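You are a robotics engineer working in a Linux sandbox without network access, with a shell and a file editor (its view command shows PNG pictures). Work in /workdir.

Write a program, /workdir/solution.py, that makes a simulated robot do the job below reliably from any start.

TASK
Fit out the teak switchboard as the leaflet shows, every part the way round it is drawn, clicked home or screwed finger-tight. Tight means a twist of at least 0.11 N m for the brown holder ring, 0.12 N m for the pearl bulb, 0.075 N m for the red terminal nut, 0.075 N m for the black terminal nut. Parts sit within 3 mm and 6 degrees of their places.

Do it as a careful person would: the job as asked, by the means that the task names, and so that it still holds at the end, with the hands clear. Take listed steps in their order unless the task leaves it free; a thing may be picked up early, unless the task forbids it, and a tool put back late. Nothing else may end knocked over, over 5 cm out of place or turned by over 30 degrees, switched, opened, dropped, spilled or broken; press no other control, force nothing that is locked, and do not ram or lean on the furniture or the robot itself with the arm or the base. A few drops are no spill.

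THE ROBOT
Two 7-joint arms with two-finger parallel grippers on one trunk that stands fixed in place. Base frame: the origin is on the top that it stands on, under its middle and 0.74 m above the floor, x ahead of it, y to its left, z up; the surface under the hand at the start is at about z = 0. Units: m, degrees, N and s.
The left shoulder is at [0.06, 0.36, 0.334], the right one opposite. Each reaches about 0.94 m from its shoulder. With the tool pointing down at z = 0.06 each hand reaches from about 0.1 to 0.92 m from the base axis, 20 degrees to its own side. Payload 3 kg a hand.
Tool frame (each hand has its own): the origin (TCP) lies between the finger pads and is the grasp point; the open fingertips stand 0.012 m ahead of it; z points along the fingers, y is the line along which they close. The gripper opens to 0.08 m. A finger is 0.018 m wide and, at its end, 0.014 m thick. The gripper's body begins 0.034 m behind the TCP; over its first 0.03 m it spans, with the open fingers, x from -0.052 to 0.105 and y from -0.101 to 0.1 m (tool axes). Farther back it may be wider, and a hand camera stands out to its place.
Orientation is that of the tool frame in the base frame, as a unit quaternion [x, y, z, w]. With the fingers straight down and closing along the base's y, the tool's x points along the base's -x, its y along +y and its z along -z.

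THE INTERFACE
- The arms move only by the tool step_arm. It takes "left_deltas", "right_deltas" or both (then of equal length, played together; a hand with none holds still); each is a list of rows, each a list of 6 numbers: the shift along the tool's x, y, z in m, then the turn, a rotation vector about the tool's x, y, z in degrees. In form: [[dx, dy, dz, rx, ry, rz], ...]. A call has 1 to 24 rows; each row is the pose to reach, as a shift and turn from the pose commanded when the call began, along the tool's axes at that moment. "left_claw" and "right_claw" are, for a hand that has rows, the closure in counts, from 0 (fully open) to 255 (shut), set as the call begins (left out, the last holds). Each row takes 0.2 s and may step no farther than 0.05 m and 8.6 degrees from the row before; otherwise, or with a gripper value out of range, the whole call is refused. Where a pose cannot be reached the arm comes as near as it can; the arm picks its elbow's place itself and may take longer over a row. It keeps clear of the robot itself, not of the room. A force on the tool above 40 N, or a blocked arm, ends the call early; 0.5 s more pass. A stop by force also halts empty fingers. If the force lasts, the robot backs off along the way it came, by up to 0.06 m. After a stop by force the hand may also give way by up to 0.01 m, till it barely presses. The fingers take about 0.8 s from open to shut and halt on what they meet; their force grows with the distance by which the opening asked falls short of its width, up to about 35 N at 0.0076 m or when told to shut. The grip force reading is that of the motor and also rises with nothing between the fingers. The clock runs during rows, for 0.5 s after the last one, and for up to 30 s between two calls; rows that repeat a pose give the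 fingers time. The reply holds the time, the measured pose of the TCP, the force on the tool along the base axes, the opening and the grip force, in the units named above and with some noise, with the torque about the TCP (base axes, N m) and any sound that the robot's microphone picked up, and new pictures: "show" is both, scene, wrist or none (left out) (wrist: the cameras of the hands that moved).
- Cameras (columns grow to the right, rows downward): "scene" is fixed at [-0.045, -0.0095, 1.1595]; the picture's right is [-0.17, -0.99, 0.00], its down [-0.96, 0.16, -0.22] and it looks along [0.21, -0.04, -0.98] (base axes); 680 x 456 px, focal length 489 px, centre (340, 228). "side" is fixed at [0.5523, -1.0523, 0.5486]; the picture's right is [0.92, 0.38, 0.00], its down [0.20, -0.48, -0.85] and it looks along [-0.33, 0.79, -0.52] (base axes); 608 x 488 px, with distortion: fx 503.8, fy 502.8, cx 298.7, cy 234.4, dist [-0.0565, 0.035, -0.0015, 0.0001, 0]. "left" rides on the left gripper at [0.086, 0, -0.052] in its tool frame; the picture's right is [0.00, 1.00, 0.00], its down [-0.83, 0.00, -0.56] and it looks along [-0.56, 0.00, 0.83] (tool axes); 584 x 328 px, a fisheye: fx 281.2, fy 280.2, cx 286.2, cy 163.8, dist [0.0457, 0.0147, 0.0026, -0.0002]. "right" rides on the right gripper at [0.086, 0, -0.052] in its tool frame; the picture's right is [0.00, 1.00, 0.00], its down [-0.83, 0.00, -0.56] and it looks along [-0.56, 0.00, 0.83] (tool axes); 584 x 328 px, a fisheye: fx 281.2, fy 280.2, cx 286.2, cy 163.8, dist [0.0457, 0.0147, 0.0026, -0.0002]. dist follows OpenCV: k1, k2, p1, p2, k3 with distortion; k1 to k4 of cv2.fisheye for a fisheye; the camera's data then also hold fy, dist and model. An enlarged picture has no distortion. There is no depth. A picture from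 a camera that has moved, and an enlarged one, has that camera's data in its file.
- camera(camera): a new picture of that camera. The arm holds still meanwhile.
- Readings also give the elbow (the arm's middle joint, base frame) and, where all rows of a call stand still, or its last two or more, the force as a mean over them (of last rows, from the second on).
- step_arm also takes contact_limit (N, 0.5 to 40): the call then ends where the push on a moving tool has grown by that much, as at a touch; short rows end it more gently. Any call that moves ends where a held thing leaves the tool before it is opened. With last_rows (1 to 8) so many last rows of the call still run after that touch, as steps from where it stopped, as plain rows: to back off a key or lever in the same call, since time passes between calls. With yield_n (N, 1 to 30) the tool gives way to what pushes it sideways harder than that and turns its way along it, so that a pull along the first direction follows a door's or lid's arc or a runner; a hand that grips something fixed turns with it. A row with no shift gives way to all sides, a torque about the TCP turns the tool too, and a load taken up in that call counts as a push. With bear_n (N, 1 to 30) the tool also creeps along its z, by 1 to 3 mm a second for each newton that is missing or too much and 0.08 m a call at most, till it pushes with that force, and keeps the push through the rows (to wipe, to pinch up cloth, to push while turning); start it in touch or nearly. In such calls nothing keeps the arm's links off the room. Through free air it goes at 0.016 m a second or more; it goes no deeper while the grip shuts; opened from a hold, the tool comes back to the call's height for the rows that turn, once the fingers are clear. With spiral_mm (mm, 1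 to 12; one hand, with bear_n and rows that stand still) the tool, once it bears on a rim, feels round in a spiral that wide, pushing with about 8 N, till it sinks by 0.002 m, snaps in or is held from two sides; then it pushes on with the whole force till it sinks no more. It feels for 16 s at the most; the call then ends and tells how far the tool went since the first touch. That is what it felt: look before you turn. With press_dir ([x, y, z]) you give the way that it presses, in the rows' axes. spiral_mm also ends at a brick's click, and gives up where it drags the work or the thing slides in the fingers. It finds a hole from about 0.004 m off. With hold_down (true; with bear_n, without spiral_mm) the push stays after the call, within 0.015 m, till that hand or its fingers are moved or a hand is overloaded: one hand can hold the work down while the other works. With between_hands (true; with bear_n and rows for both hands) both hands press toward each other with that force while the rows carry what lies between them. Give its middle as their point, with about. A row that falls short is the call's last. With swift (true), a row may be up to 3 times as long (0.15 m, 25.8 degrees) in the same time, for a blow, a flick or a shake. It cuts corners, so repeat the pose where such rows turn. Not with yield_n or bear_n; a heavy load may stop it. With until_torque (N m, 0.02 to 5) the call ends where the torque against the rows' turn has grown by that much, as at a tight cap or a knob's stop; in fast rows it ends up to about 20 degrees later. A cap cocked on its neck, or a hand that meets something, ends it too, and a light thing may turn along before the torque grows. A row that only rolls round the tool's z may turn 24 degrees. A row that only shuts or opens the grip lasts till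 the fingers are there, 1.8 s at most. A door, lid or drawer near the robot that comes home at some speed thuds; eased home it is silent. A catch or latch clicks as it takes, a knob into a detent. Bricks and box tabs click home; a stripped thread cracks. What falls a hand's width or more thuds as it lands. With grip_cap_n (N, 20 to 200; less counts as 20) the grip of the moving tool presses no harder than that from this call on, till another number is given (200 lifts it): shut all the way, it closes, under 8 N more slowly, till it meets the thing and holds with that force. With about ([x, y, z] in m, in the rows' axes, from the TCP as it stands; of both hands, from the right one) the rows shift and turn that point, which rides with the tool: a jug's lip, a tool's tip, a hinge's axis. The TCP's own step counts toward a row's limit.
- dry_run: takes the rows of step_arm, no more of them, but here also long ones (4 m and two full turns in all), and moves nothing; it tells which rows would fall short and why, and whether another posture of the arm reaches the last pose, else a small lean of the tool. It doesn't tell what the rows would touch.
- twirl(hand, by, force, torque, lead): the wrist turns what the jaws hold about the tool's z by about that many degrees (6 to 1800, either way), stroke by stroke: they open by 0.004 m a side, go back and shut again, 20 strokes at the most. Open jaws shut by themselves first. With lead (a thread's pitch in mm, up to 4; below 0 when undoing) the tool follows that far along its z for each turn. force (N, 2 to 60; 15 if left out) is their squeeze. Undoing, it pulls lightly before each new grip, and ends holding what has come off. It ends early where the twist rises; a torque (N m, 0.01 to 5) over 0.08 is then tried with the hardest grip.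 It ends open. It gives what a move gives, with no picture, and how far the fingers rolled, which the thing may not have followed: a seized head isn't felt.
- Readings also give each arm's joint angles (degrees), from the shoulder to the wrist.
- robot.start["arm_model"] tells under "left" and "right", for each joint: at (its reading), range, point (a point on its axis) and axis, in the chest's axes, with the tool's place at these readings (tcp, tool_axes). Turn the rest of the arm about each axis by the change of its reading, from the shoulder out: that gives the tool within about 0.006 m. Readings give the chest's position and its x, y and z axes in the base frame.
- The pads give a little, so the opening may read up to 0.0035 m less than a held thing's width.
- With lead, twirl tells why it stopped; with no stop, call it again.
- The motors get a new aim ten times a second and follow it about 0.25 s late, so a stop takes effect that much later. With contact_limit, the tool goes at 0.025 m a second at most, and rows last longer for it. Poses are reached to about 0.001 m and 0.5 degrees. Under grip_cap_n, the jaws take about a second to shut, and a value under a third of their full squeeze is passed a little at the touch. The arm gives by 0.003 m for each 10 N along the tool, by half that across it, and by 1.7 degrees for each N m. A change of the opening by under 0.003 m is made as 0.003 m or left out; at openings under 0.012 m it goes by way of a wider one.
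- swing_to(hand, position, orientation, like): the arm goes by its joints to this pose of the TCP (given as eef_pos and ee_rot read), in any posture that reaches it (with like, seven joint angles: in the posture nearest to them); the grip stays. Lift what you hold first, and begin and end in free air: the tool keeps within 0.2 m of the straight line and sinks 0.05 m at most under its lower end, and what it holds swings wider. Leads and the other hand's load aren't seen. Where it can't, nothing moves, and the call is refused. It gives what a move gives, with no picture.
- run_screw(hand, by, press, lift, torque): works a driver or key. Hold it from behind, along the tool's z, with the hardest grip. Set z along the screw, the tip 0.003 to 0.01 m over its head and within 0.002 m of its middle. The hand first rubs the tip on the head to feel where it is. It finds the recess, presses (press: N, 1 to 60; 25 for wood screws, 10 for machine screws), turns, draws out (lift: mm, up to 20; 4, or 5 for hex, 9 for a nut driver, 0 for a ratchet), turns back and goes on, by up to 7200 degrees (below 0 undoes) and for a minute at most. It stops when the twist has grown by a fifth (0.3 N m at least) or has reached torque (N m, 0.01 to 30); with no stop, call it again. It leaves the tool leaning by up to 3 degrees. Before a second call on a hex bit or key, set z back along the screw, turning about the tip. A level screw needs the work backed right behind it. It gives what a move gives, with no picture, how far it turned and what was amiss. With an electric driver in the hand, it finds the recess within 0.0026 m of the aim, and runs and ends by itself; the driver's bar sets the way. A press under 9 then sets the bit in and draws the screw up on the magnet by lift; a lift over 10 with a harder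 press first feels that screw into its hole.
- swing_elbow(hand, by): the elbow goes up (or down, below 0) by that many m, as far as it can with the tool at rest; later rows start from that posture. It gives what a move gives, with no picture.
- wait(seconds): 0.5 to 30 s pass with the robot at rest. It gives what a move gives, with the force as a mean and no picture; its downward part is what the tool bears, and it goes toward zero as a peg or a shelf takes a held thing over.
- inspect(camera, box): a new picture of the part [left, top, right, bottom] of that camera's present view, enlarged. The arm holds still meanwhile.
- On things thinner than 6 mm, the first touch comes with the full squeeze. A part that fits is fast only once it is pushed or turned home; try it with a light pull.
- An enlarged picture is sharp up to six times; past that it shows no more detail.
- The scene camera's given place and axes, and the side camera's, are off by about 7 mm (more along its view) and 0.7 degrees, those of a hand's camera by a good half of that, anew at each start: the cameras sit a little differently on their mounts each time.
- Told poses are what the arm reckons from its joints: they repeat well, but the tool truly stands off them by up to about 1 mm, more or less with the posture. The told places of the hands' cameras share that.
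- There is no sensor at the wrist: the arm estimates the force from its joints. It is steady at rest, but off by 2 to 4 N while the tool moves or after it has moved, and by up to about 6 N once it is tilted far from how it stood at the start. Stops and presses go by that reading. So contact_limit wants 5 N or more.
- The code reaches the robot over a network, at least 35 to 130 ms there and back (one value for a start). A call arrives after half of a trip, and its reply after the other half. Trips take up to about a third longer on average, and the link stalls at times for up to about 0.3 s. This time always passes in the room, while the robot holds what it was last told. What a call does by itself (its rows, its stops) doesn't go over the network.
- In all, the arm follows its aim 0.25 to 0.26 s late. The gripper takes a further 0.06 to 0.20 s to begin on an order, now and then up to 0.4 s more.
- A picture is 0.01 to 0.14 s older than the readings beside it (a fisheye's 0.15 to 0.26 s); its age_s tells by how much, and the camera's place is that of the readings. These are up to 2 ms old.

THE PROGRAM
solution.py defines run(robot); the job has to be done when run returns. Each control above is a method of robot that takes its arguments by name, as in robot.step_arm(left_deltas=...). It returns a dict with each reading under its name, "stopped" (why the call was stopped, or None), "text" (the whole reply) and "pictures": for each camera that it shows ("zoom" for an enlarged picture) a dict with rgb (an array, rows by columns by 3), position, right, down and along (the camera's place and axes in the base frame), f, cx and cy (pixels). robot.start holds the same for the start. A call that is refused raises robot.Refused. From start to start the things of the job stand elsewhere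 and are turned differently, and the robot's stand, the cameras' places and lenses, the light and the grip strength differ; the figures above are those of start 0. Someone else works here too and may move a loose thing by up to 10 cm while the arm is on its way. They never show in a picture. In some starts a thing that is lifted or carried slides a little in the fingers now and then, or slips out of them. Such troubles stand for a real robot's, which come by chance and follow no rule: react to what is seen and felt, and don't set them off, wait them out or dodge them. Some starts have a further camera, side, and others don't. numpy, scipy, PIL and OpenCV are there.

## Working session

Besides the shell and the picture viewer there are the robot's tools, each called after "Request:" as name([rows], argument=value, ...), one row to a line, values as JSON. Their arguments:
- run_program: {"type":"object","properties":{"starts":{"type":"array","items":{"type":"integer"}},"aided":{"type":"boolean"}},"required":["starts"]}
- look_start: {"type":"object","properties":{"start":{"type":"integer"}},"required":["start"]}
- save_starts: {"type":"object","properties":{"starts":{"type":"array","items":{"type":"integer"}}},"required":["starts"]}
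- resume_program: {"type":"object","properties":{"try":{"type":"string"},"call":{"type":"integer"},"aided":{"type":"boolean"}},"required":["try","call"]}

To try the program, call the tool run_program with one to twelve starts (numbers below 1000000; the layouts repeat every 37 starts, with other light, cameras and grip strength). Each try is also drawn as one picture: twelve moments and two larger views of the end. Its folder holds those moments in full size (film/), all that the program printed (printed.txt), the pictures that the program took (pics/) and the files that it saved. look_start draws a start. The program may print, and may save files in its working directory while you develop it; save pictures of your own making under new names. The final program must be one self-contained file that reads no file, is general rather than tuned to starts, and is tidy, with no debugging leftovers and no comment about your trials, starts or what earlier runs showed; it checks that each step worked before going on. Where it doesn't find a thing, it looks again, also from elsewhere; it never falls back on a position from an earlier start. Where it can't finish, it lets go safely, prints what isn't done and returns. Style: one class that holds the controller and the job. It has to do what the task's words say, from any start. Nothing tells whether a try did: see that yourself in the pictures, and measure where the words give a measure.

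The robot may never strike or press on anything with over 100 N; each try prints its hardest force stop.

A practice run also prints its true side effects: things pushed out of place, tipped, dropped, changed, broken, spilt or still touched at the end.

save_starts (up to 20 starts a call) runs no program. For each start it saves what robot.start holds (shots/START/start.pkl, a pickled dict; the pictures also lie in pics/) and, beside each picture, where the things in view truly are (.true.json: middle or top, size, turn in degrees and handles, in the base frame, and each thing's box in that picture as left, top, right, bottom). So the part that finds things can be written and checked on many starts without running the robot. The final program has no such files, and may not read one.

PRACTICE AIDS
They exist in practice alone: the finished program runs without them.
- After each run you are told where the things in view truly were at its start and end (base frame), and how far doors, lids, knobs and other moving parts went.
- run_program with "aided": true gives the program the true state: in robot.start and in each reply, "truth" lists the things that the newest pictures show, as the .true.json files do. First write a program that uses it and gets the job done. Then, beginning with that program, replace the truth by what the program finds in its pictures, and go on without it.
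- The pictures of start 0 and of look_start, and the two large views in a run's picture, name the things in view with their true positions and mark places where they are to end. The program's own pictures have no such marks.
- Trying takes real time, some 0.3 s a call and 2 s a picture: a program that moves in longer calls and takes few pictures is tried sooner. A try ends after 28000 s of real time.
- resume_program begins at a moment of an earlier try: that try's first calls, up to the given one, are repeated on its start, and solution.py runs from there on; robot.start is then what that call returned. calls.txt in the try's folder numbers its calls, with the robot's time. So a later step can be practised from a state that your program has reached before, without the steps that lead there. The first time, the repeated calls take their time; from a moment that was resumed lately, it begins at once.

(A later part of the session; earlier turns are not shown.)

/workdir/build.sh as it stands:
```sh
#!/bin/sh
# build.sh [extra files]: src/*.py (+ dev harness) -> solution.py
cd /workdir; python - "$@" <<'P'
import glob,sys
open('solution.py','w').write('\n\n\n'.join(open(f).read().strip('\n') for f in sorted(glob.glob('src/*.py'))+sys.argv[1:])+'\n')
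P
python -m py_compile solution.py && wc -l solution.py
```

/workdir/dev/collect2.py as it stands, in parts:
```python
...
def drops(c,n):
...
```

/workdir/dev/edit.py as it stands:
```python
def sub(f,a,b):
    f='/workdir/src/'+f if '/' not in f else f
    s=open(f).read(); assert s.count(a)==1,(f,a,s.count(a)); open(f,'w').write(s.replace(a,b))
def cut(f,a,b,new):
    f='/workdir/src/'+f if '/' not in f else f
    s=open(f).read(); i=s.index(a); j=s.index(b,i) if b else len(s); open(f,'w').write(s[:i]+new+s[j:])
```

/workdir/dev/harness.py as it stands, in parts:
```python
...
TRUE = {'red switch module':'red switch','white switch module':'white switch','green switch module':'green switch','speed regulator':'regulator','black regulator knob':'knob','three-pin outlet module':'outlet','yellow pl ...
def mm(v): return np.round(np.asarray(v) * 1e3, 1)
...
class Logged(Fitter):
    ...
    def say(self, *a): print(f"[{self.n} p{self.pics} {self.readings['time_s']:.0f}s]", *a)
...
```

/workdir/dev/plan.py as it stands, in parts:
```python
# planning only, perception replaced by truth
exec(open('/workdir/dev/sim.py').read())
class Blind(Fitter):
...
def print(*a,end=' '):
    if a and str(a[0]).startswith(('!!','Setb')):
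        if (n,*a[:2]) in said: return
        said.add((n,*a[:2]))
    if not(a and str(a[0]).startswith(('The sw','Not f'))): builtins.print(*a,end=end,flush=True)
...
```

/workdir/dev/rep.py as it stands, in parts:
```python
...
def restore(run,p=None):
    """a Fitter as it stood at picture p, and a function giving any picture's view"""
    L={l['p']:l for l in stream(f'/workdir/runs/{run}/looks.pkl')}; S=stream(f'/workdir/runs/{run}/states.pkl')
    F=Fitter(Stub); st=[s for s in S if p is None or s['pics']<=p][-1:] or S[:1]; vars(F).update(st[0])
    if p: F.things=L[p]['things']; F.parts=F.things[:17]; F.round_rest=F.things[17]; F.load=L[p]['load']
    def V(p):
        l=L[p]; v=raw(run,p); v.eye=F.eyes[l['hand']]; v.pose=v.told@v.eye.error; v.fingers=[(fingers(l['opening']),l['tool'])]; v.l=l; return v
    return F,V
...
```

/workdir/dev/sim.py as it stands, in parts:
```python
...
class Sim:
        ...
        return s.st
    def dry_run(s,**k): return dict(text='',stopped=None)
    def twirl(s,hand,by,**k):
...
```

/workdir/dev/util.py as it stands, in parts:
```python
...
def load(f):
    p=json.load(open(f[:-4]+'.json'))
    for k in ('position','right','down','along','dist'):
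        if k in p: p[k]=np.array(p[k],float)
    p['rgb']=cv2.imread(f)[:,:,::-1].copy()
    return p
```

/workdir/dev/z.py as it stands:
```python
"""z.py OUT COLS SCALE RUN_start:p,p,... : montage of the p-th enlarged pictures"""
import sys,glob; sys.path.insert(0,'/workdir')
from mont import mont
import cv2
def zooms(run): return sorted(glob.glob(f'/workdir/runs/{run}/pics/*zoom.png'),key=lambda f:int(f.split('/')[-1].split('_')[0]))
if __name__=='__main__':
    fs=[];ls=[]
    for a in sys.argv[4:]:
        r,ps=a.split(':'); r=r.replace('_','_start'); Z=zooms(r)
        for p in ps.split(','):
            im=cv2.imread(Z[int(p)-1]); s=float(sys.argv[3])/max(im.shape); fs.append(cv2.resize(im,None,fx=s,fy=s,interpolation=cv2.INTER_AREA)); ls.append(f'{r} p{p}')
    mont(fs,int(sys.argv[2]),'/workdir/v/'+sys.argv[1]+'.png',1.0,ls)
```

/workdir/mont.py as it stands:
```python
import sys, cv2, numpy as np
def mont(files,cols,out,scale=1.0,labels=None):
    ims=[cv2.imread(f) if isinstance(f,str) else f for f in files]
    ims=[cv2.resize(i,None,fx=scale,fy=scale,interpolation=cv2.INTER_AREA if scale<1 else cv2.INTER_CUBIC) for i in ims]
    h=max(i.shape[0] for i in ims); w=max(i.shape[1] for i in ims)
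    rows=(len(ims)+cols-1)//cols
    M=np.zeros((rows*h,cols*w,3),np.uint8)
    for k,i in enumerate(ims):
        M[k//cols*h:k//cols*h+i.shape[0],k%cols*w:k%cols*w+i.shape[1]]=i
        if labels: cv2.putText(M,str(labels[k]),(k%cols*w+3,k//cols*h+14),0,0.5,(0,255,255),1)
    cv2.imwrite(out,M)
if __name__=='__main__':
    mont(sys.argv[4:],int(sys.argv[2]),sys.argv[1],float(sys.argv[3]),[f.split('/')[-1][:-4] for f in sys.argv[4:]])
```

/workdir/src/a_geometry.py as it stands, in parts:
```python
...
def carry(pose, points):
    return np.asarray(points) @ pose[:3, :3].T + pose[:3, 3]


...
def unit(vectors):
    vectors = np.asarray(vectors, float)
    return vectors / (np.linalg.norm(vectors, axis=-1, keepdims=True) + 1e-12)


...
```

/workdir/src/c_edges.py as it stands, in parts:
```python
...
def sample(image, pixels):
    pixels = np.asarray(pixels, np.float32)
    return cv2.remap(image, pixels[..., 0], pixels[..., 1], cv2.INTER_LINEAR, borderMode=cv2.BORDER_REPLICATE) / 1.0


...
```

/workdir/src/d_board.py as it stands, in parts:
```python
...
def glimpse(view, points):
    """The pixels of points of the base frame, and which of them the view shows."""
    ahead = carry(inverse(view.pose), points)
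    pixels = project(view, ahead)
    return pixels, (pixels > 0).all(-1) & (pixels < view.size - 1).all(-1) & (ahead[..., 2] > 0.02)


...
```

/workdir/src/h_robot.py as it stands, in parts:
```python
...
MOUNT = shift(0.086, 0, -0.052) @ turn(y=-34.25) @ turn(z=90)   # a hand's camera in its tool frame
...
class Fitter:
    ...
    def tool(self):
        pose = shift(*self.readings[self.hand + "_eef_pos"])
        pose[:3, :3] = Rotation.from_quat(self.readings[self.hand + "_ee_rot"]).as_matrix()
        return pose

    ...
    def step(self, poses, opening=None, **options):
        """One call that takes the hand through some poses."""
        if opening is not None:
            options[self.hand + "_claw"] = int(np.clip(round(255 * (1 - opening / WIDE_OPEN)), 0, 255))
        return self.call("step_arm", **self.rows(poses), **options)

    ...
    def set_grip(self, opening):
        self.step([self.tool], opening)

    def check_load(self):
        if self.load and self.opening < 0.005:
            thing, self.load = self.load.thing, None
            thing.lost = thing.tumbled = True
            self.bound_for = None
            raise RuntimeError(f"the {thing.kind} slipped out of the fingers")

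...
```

View /workdir/v/a.png

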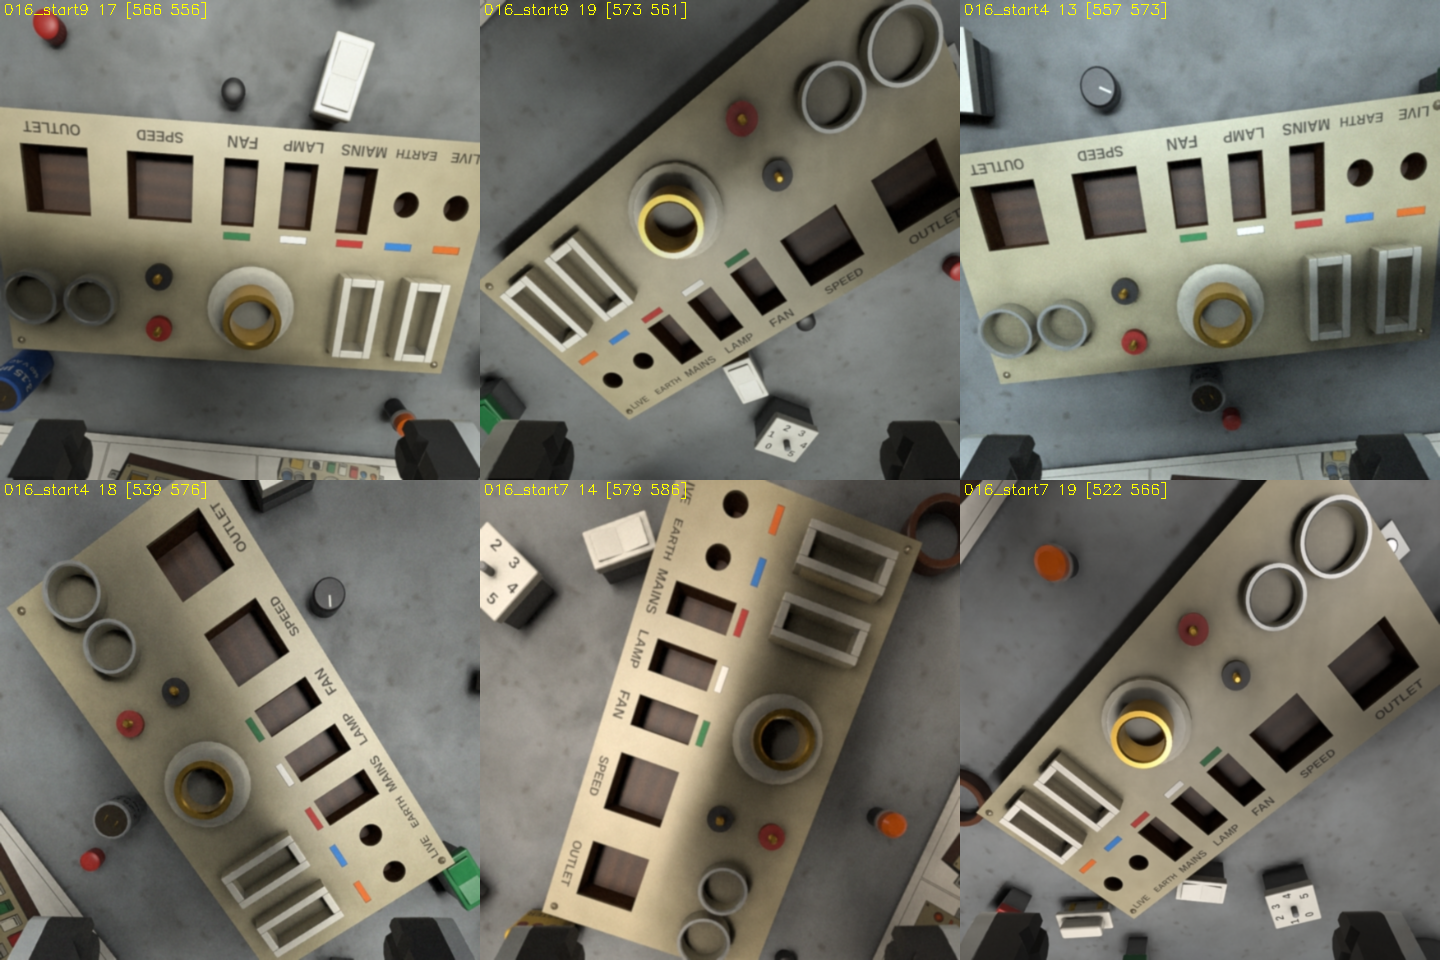

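```bash
cd /workdir; python - <<'E'
exec(open('/workdir/dev/edit.py').read())
sub('/workdir/dev/sim.py',"    def dry_run(s,**k)","""    def swing_to(s,hand,position,orientation,like):
        json.dumps([position,orientation,like]); s.st=dict(s.st,text='',stopped=None); s.st[hand+'_eef_pos']=position; s.st[hand+'_ee_rot']=orientation; s.st[hand+'_joint angles']=like; return s.st
    def swing_elbow(s,**k): return dict(s.st,text='',stopped=None)
    def dry_run(s,**k)""")
E
(cd /tmp; export OMP_NUM_THREADS=1 OPENBLAS_NUM_THREADS=1; for n in 12 18; do timeout 500 python /workdir/dev/sim.py $n > /tmp/sim$n.txt 2>&1 & done)
cat > /tmp/a.py <<'E'
exec(open('/workdir/dev/rep.py').read())
ims=[];ls=[]
for run in ('016_start9','016_start4','016_start7','016_start13','016_start20','016_start32'):
    F,V=restore(run,21)
    for ps in (range(1,7),range(7,13)):
        R=[]
        for p in ps:
            v=V(p); T=v.l['tool']; o=v.l['opening']
            # unwarp on plane through the tip edge, perpendicular to the line of sight
            e=np.array([.009,0,.012]); d=unit(e-MOUNT[:3,3]); up=np.cross(d,(0,1,0)); 
            parts=[]
            for side in (-1,1):
                a,b=np.mgrid[-0.004:0.014:1e-4,-0.009:0.009:1e-4]
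                P=e-a[...,None]*up*np.sign(up[0])+(b[...,None]+side*(o/2+0.004))*np.array([0,1,0])
                parts.append(sample(v.rgb,glimpse(v,carry(T,P))[0]))
            R.append(np.hstack(parts))
        im=np.ascontiguousarray(np.uint8(np.clip(np.median(R,0)*1.5,0,255))[...,::-1])
        im[40,::3]=(0,255,0); im[::3,130]=(0,255,0); im[::3,230]=(0,255,0)
        ims.append(im); ls.append(f"{run} {v.l['hand']} {o}")
mont(ims,4,'/workdir/v/a.png',1.0,ls)
E
python /tmp/a.py
```

```text
(no output)
```

View /workdir/v/a.png

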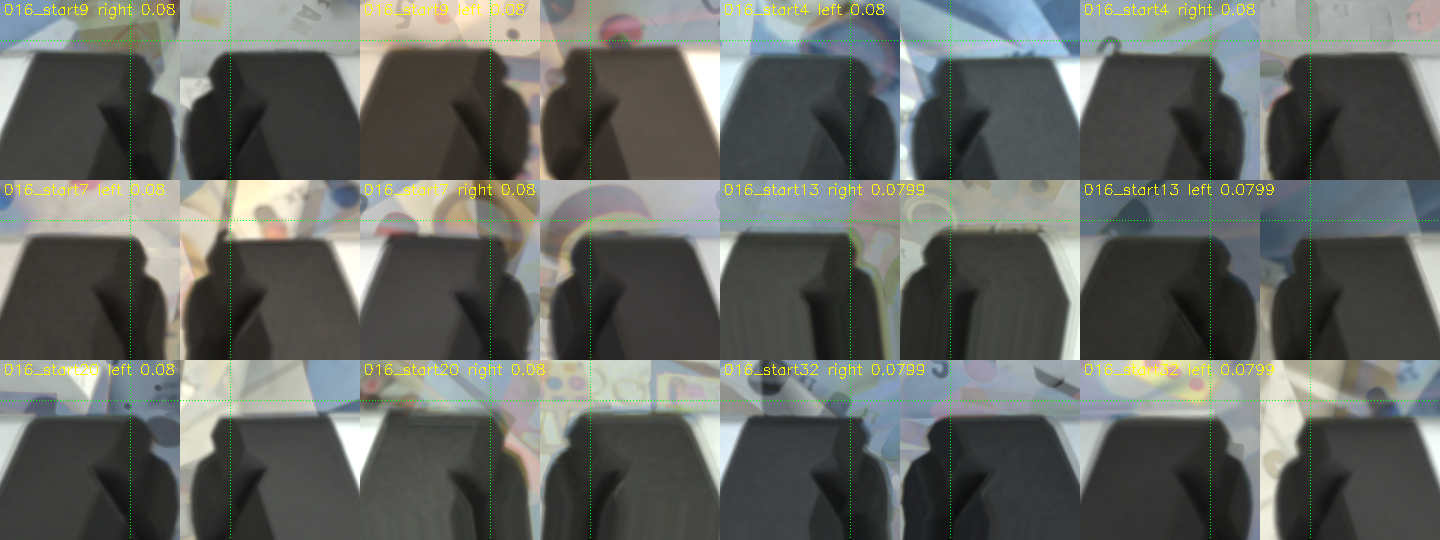

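```bash
cd /workdir; sleep 45; for n in 12 18; do grep -c . /tmp/sim$n.txt; grep -E "Setback|HIT|Error" /tmp/sim$n.txt | head -5; tail -3 /tmp/sim$n.txt; done
cat > dev/stress.py <<'E'
LIMIT = 4300
class Logged(Logged):
    def __init__(self, robot):
        super().__init__(robot); rng = self.rng = np.random.default_rng(int(abs(sum(robot.start['pictures']['scene']['position'])) * 1e6) + 1)
        self.drops = set(rng.choice(17, 5, replace=False).tolist()); print('drops', [self.parts[i].kind for i in sorted(self.drops)])
    def follow(self, poses, goal, **o):
        i = [k for k, p in enumerate(self.parts) if self.load and p is self.load.thing]
        if i and i[0] in self.drops and 'opening' in o and len(poses) > 5:
            self.drops.remove(i[0]); k = int(self.rng.integers(2, 5)); self.step(poses[:k]); self.step(poses[k:k + 2], self.load.width + 0.012)
            self.say('DROPPED', self.load.thing.kind, mm(self.tool[:3, 3])); self.set_grip(0); self.check_load()
        super().follow(poses, goal, **o)
    def call(self, control, **k):
        if control == 'twirl' and k['lead'] < 1:
            self.set_grip(0.024); return {'stopped': 'torque asked', 'fingers rolled': 2200}
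        return super().call(control, **k)
    def search(self, thing):
        self.seen = {}
        try: super().search(thing)
        finally: self.say('  TRULY', [(t['centre'], t['tilt']) for t in self.seen.values() if TRUE.get(t['name'], t['name']) == thing.kind])
    def look(self, *a):
        v = super().look(*a); vars(self).setdefault('seen', {}).update({(t['name'], tuple(t['centre'])): t for t in self.truth}); return v
    def persist(self, task, attempts):
        try: super().persist(task, min(attempts, 10))
        except LookupError as e: print('Stopped: GAVE UP', repr(e)); traceback.print_exc(limit=-2, file=sys.stdout)
E
cat dev/harness.py dev/stress.py > /tmp/hs.py; ./build.sh /tmp/hs.py; echo 230 > SIMLIMIT
```

```text
270
[515 p108 1122s]    twirl  rose to the torque asked for [] 950.0 [416.4 -18.6 111.5] 52.6
The switchboard is fitted out.
sim 1130 real 36 pics 108 MB 266 left []
290
[583 p118 1241s]    twirl  rose to the torque asked for [] 950.0 [ 415.9 -117.8  111.6] 52.6
The switchboard is fitted out.
sim 1249 real 44 pics 118 MB 268 left []
1947 solution.py
```

Request:
run_program(starts=[10], aided=true)

```text
start 10: the program ran to its end; ended at 233 s after 161 calls; force stops 0; side effects: none; picture: runs/018_start10/film.png
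truly, at the start (base frame, m): red switch module middle [0.492, 0.167, 0.018], turned -112.0 degrees; white switch module middle [0.216, -0.085, 0.018], turned 46.0 degrees; green switch module middle [0.318, 0.117, 0.018], turned 2.0 degrees; speed regulator middle [0.134, -0.178, 0.022], turned 151.0 degrees; black regulator knob middle [0.376, -0.407, 0.008], turned 14.0 degrees; three-pin outlet module middle [0.223, -0.552, 0.017], turned -164.0 degrees; yellow plug-in tester middle [0.501, -0.428, 0.02], turned 125.0 degrees; orange pilot light middle [0.24, 0.217, 0.019], turned 53.0 degrees; blue pilot light middle [0.307, 0.052, 0.019], turned 162.0 degrees; porcelain fuse carrier middle [0.384, 0.116, 0.018], turned -45.0 degrees; porcelain fuse carrier middle [0.332, 0.221, 0.018], turned 15.0 degrees; brown holder ring middle [0.093, 0.012, 0.008], turned -20.0 degrees; pearl bulb middle [0.086, 0.154, 0.037], turned 61.0 degrees; red terminal nut middle [0.386, -0.31, 0.008], turned -141.0 degrees; black terminal nut middle [0.267, -0.379, 0.008], turned 76.0 degrees; grey test capacitor middle [0.443, 0.018, 0.025], turned -161.0 degrees
truly, at the end (base frame, m): red switch module middle [0.29, -0.055, 0.036], turned -91.0 degrees; white switch module middle [0.207, -0.085, 0.012], turned -17.0 degrees; green switch module middle [0.318, 0.117, 0.018], turned 2.0 degrees; speed regulator middle [0.134, -0.178, 0.022], turned 151.0 degrees; black regulator knob middle [0.376, -0.407, 0.008], turned 14.0 degrees; three-pin outlet module middle [0.223, -0.552, 0.017], turned -164.0 degrees; yellow plug-in tester middle [0.501, -0.428, 0.02], turned 125.0 degrees; orange pilot light middle [0.24, 0.217, 0.019], turned 53.0 degrees; blue pilot light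 middle [0.307, 0.052, 0.019], turned 162.0 degrees; porcelain fuse carrier middle [0.384, 0.116, 0.018], turned -45.0 degrees; porcelain fuse carrier middle [0.332, 0.221, 0.018], turned 15.0 degrees; brown holder ring middle [0.093, 0.012, 0.008], turned -20.0 degrees; pearl bulb middle [0.086, 0.154, 0.037], turned 61.0 degrees; red terminal nut middle [0.386, -0.31, 0.008], turned -141.0 degrees; black terminal nut middle [0.267, -0.379, 0.008], turned 76.0 degrees; grey test capacitor middle [0.443, 0.018, 0.025], turned -161.0 degrees
left ['white switch', 'green switch', 'regulator', 'outlet', 'fuse carrier', 'fuse carrier', 'orange pilot light', 'blue pilot light', 'red nut', 'black nut', 'grey capacitor', 'blue capacitor', 'tester', 'knob', 'holder ring', 'bulb']
```

```bash
cd /workdir; grep -v -E "measured|  rest |ink" runs/018_start10/log.txt | cut -c1-170; awk '{print $4}' runs/018_start10/calls.txt | sort | uniq -c
```

```text
drops ['white switch', 'regulator', 'fuse carrier', 'grey capacitor', 'tester']
   cal [ 330.6 -130.    41.8] -90.11 [-3.7  1.6  0.3] 0.9
   cal [ 329.4 -130.4   41.8] -90.06 [ 2.  -3.7  7.6] 0.9
[77 p20 106s] hunt 15s red switch:0.80@[492 167  17]/0 white switch:0.67@[216 -85  17]/0 green switch:0.77@[318 117  17]/0 regulator:0.84@[ 133 -177   21]/0 outlet:0.78@[
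[77 p20 106s] PICK red switch right fit 0.9 cpu 22
[86 p23 137s]   took right 43.7 lean 0 [ 41  43  10  95 -10  42 -11]
   held [-0.3  0.4  0.4] 0.1 0.89
[89 p24 141s]   load err [-1.1  0.4  0.1] yaw 1 tilt 0
   board [-0.2  0.6] 0.95
[91 p24 147s]    step_arm bear it sank and bears again, or is held from two sides ['heard: snap']  [289.7 -54.6  56.3] 43.7
[91 p24 147s]   let go [289.3 -54.7  17.8] off [0.  0.3 0.1] [ 35  12  13 157 -15  11 -25]
[93 p24 150s] PICK white switch left move 3.9 cpu 23
[112 p27 180s]   took left 23.7 lean 9 [ 62  17   4 145 -30   9  52]
[115 p27 183s] DROPPED white switch [291.1 -52.7 128.3]
Setback: the white switch slipped out of the fingers.
[161 p40 233s]   TRULY [([0.207, -0.085, 0.012], 85)]
WATCHDOG
real 348 cpu 25 MB 236
     45 dry_run
     40 inspect
     61 step_arm
     15 swing_to
```

```bash
cd /workdir; echo 2600 > SIMLIMIT
```

```text
(no output)
```

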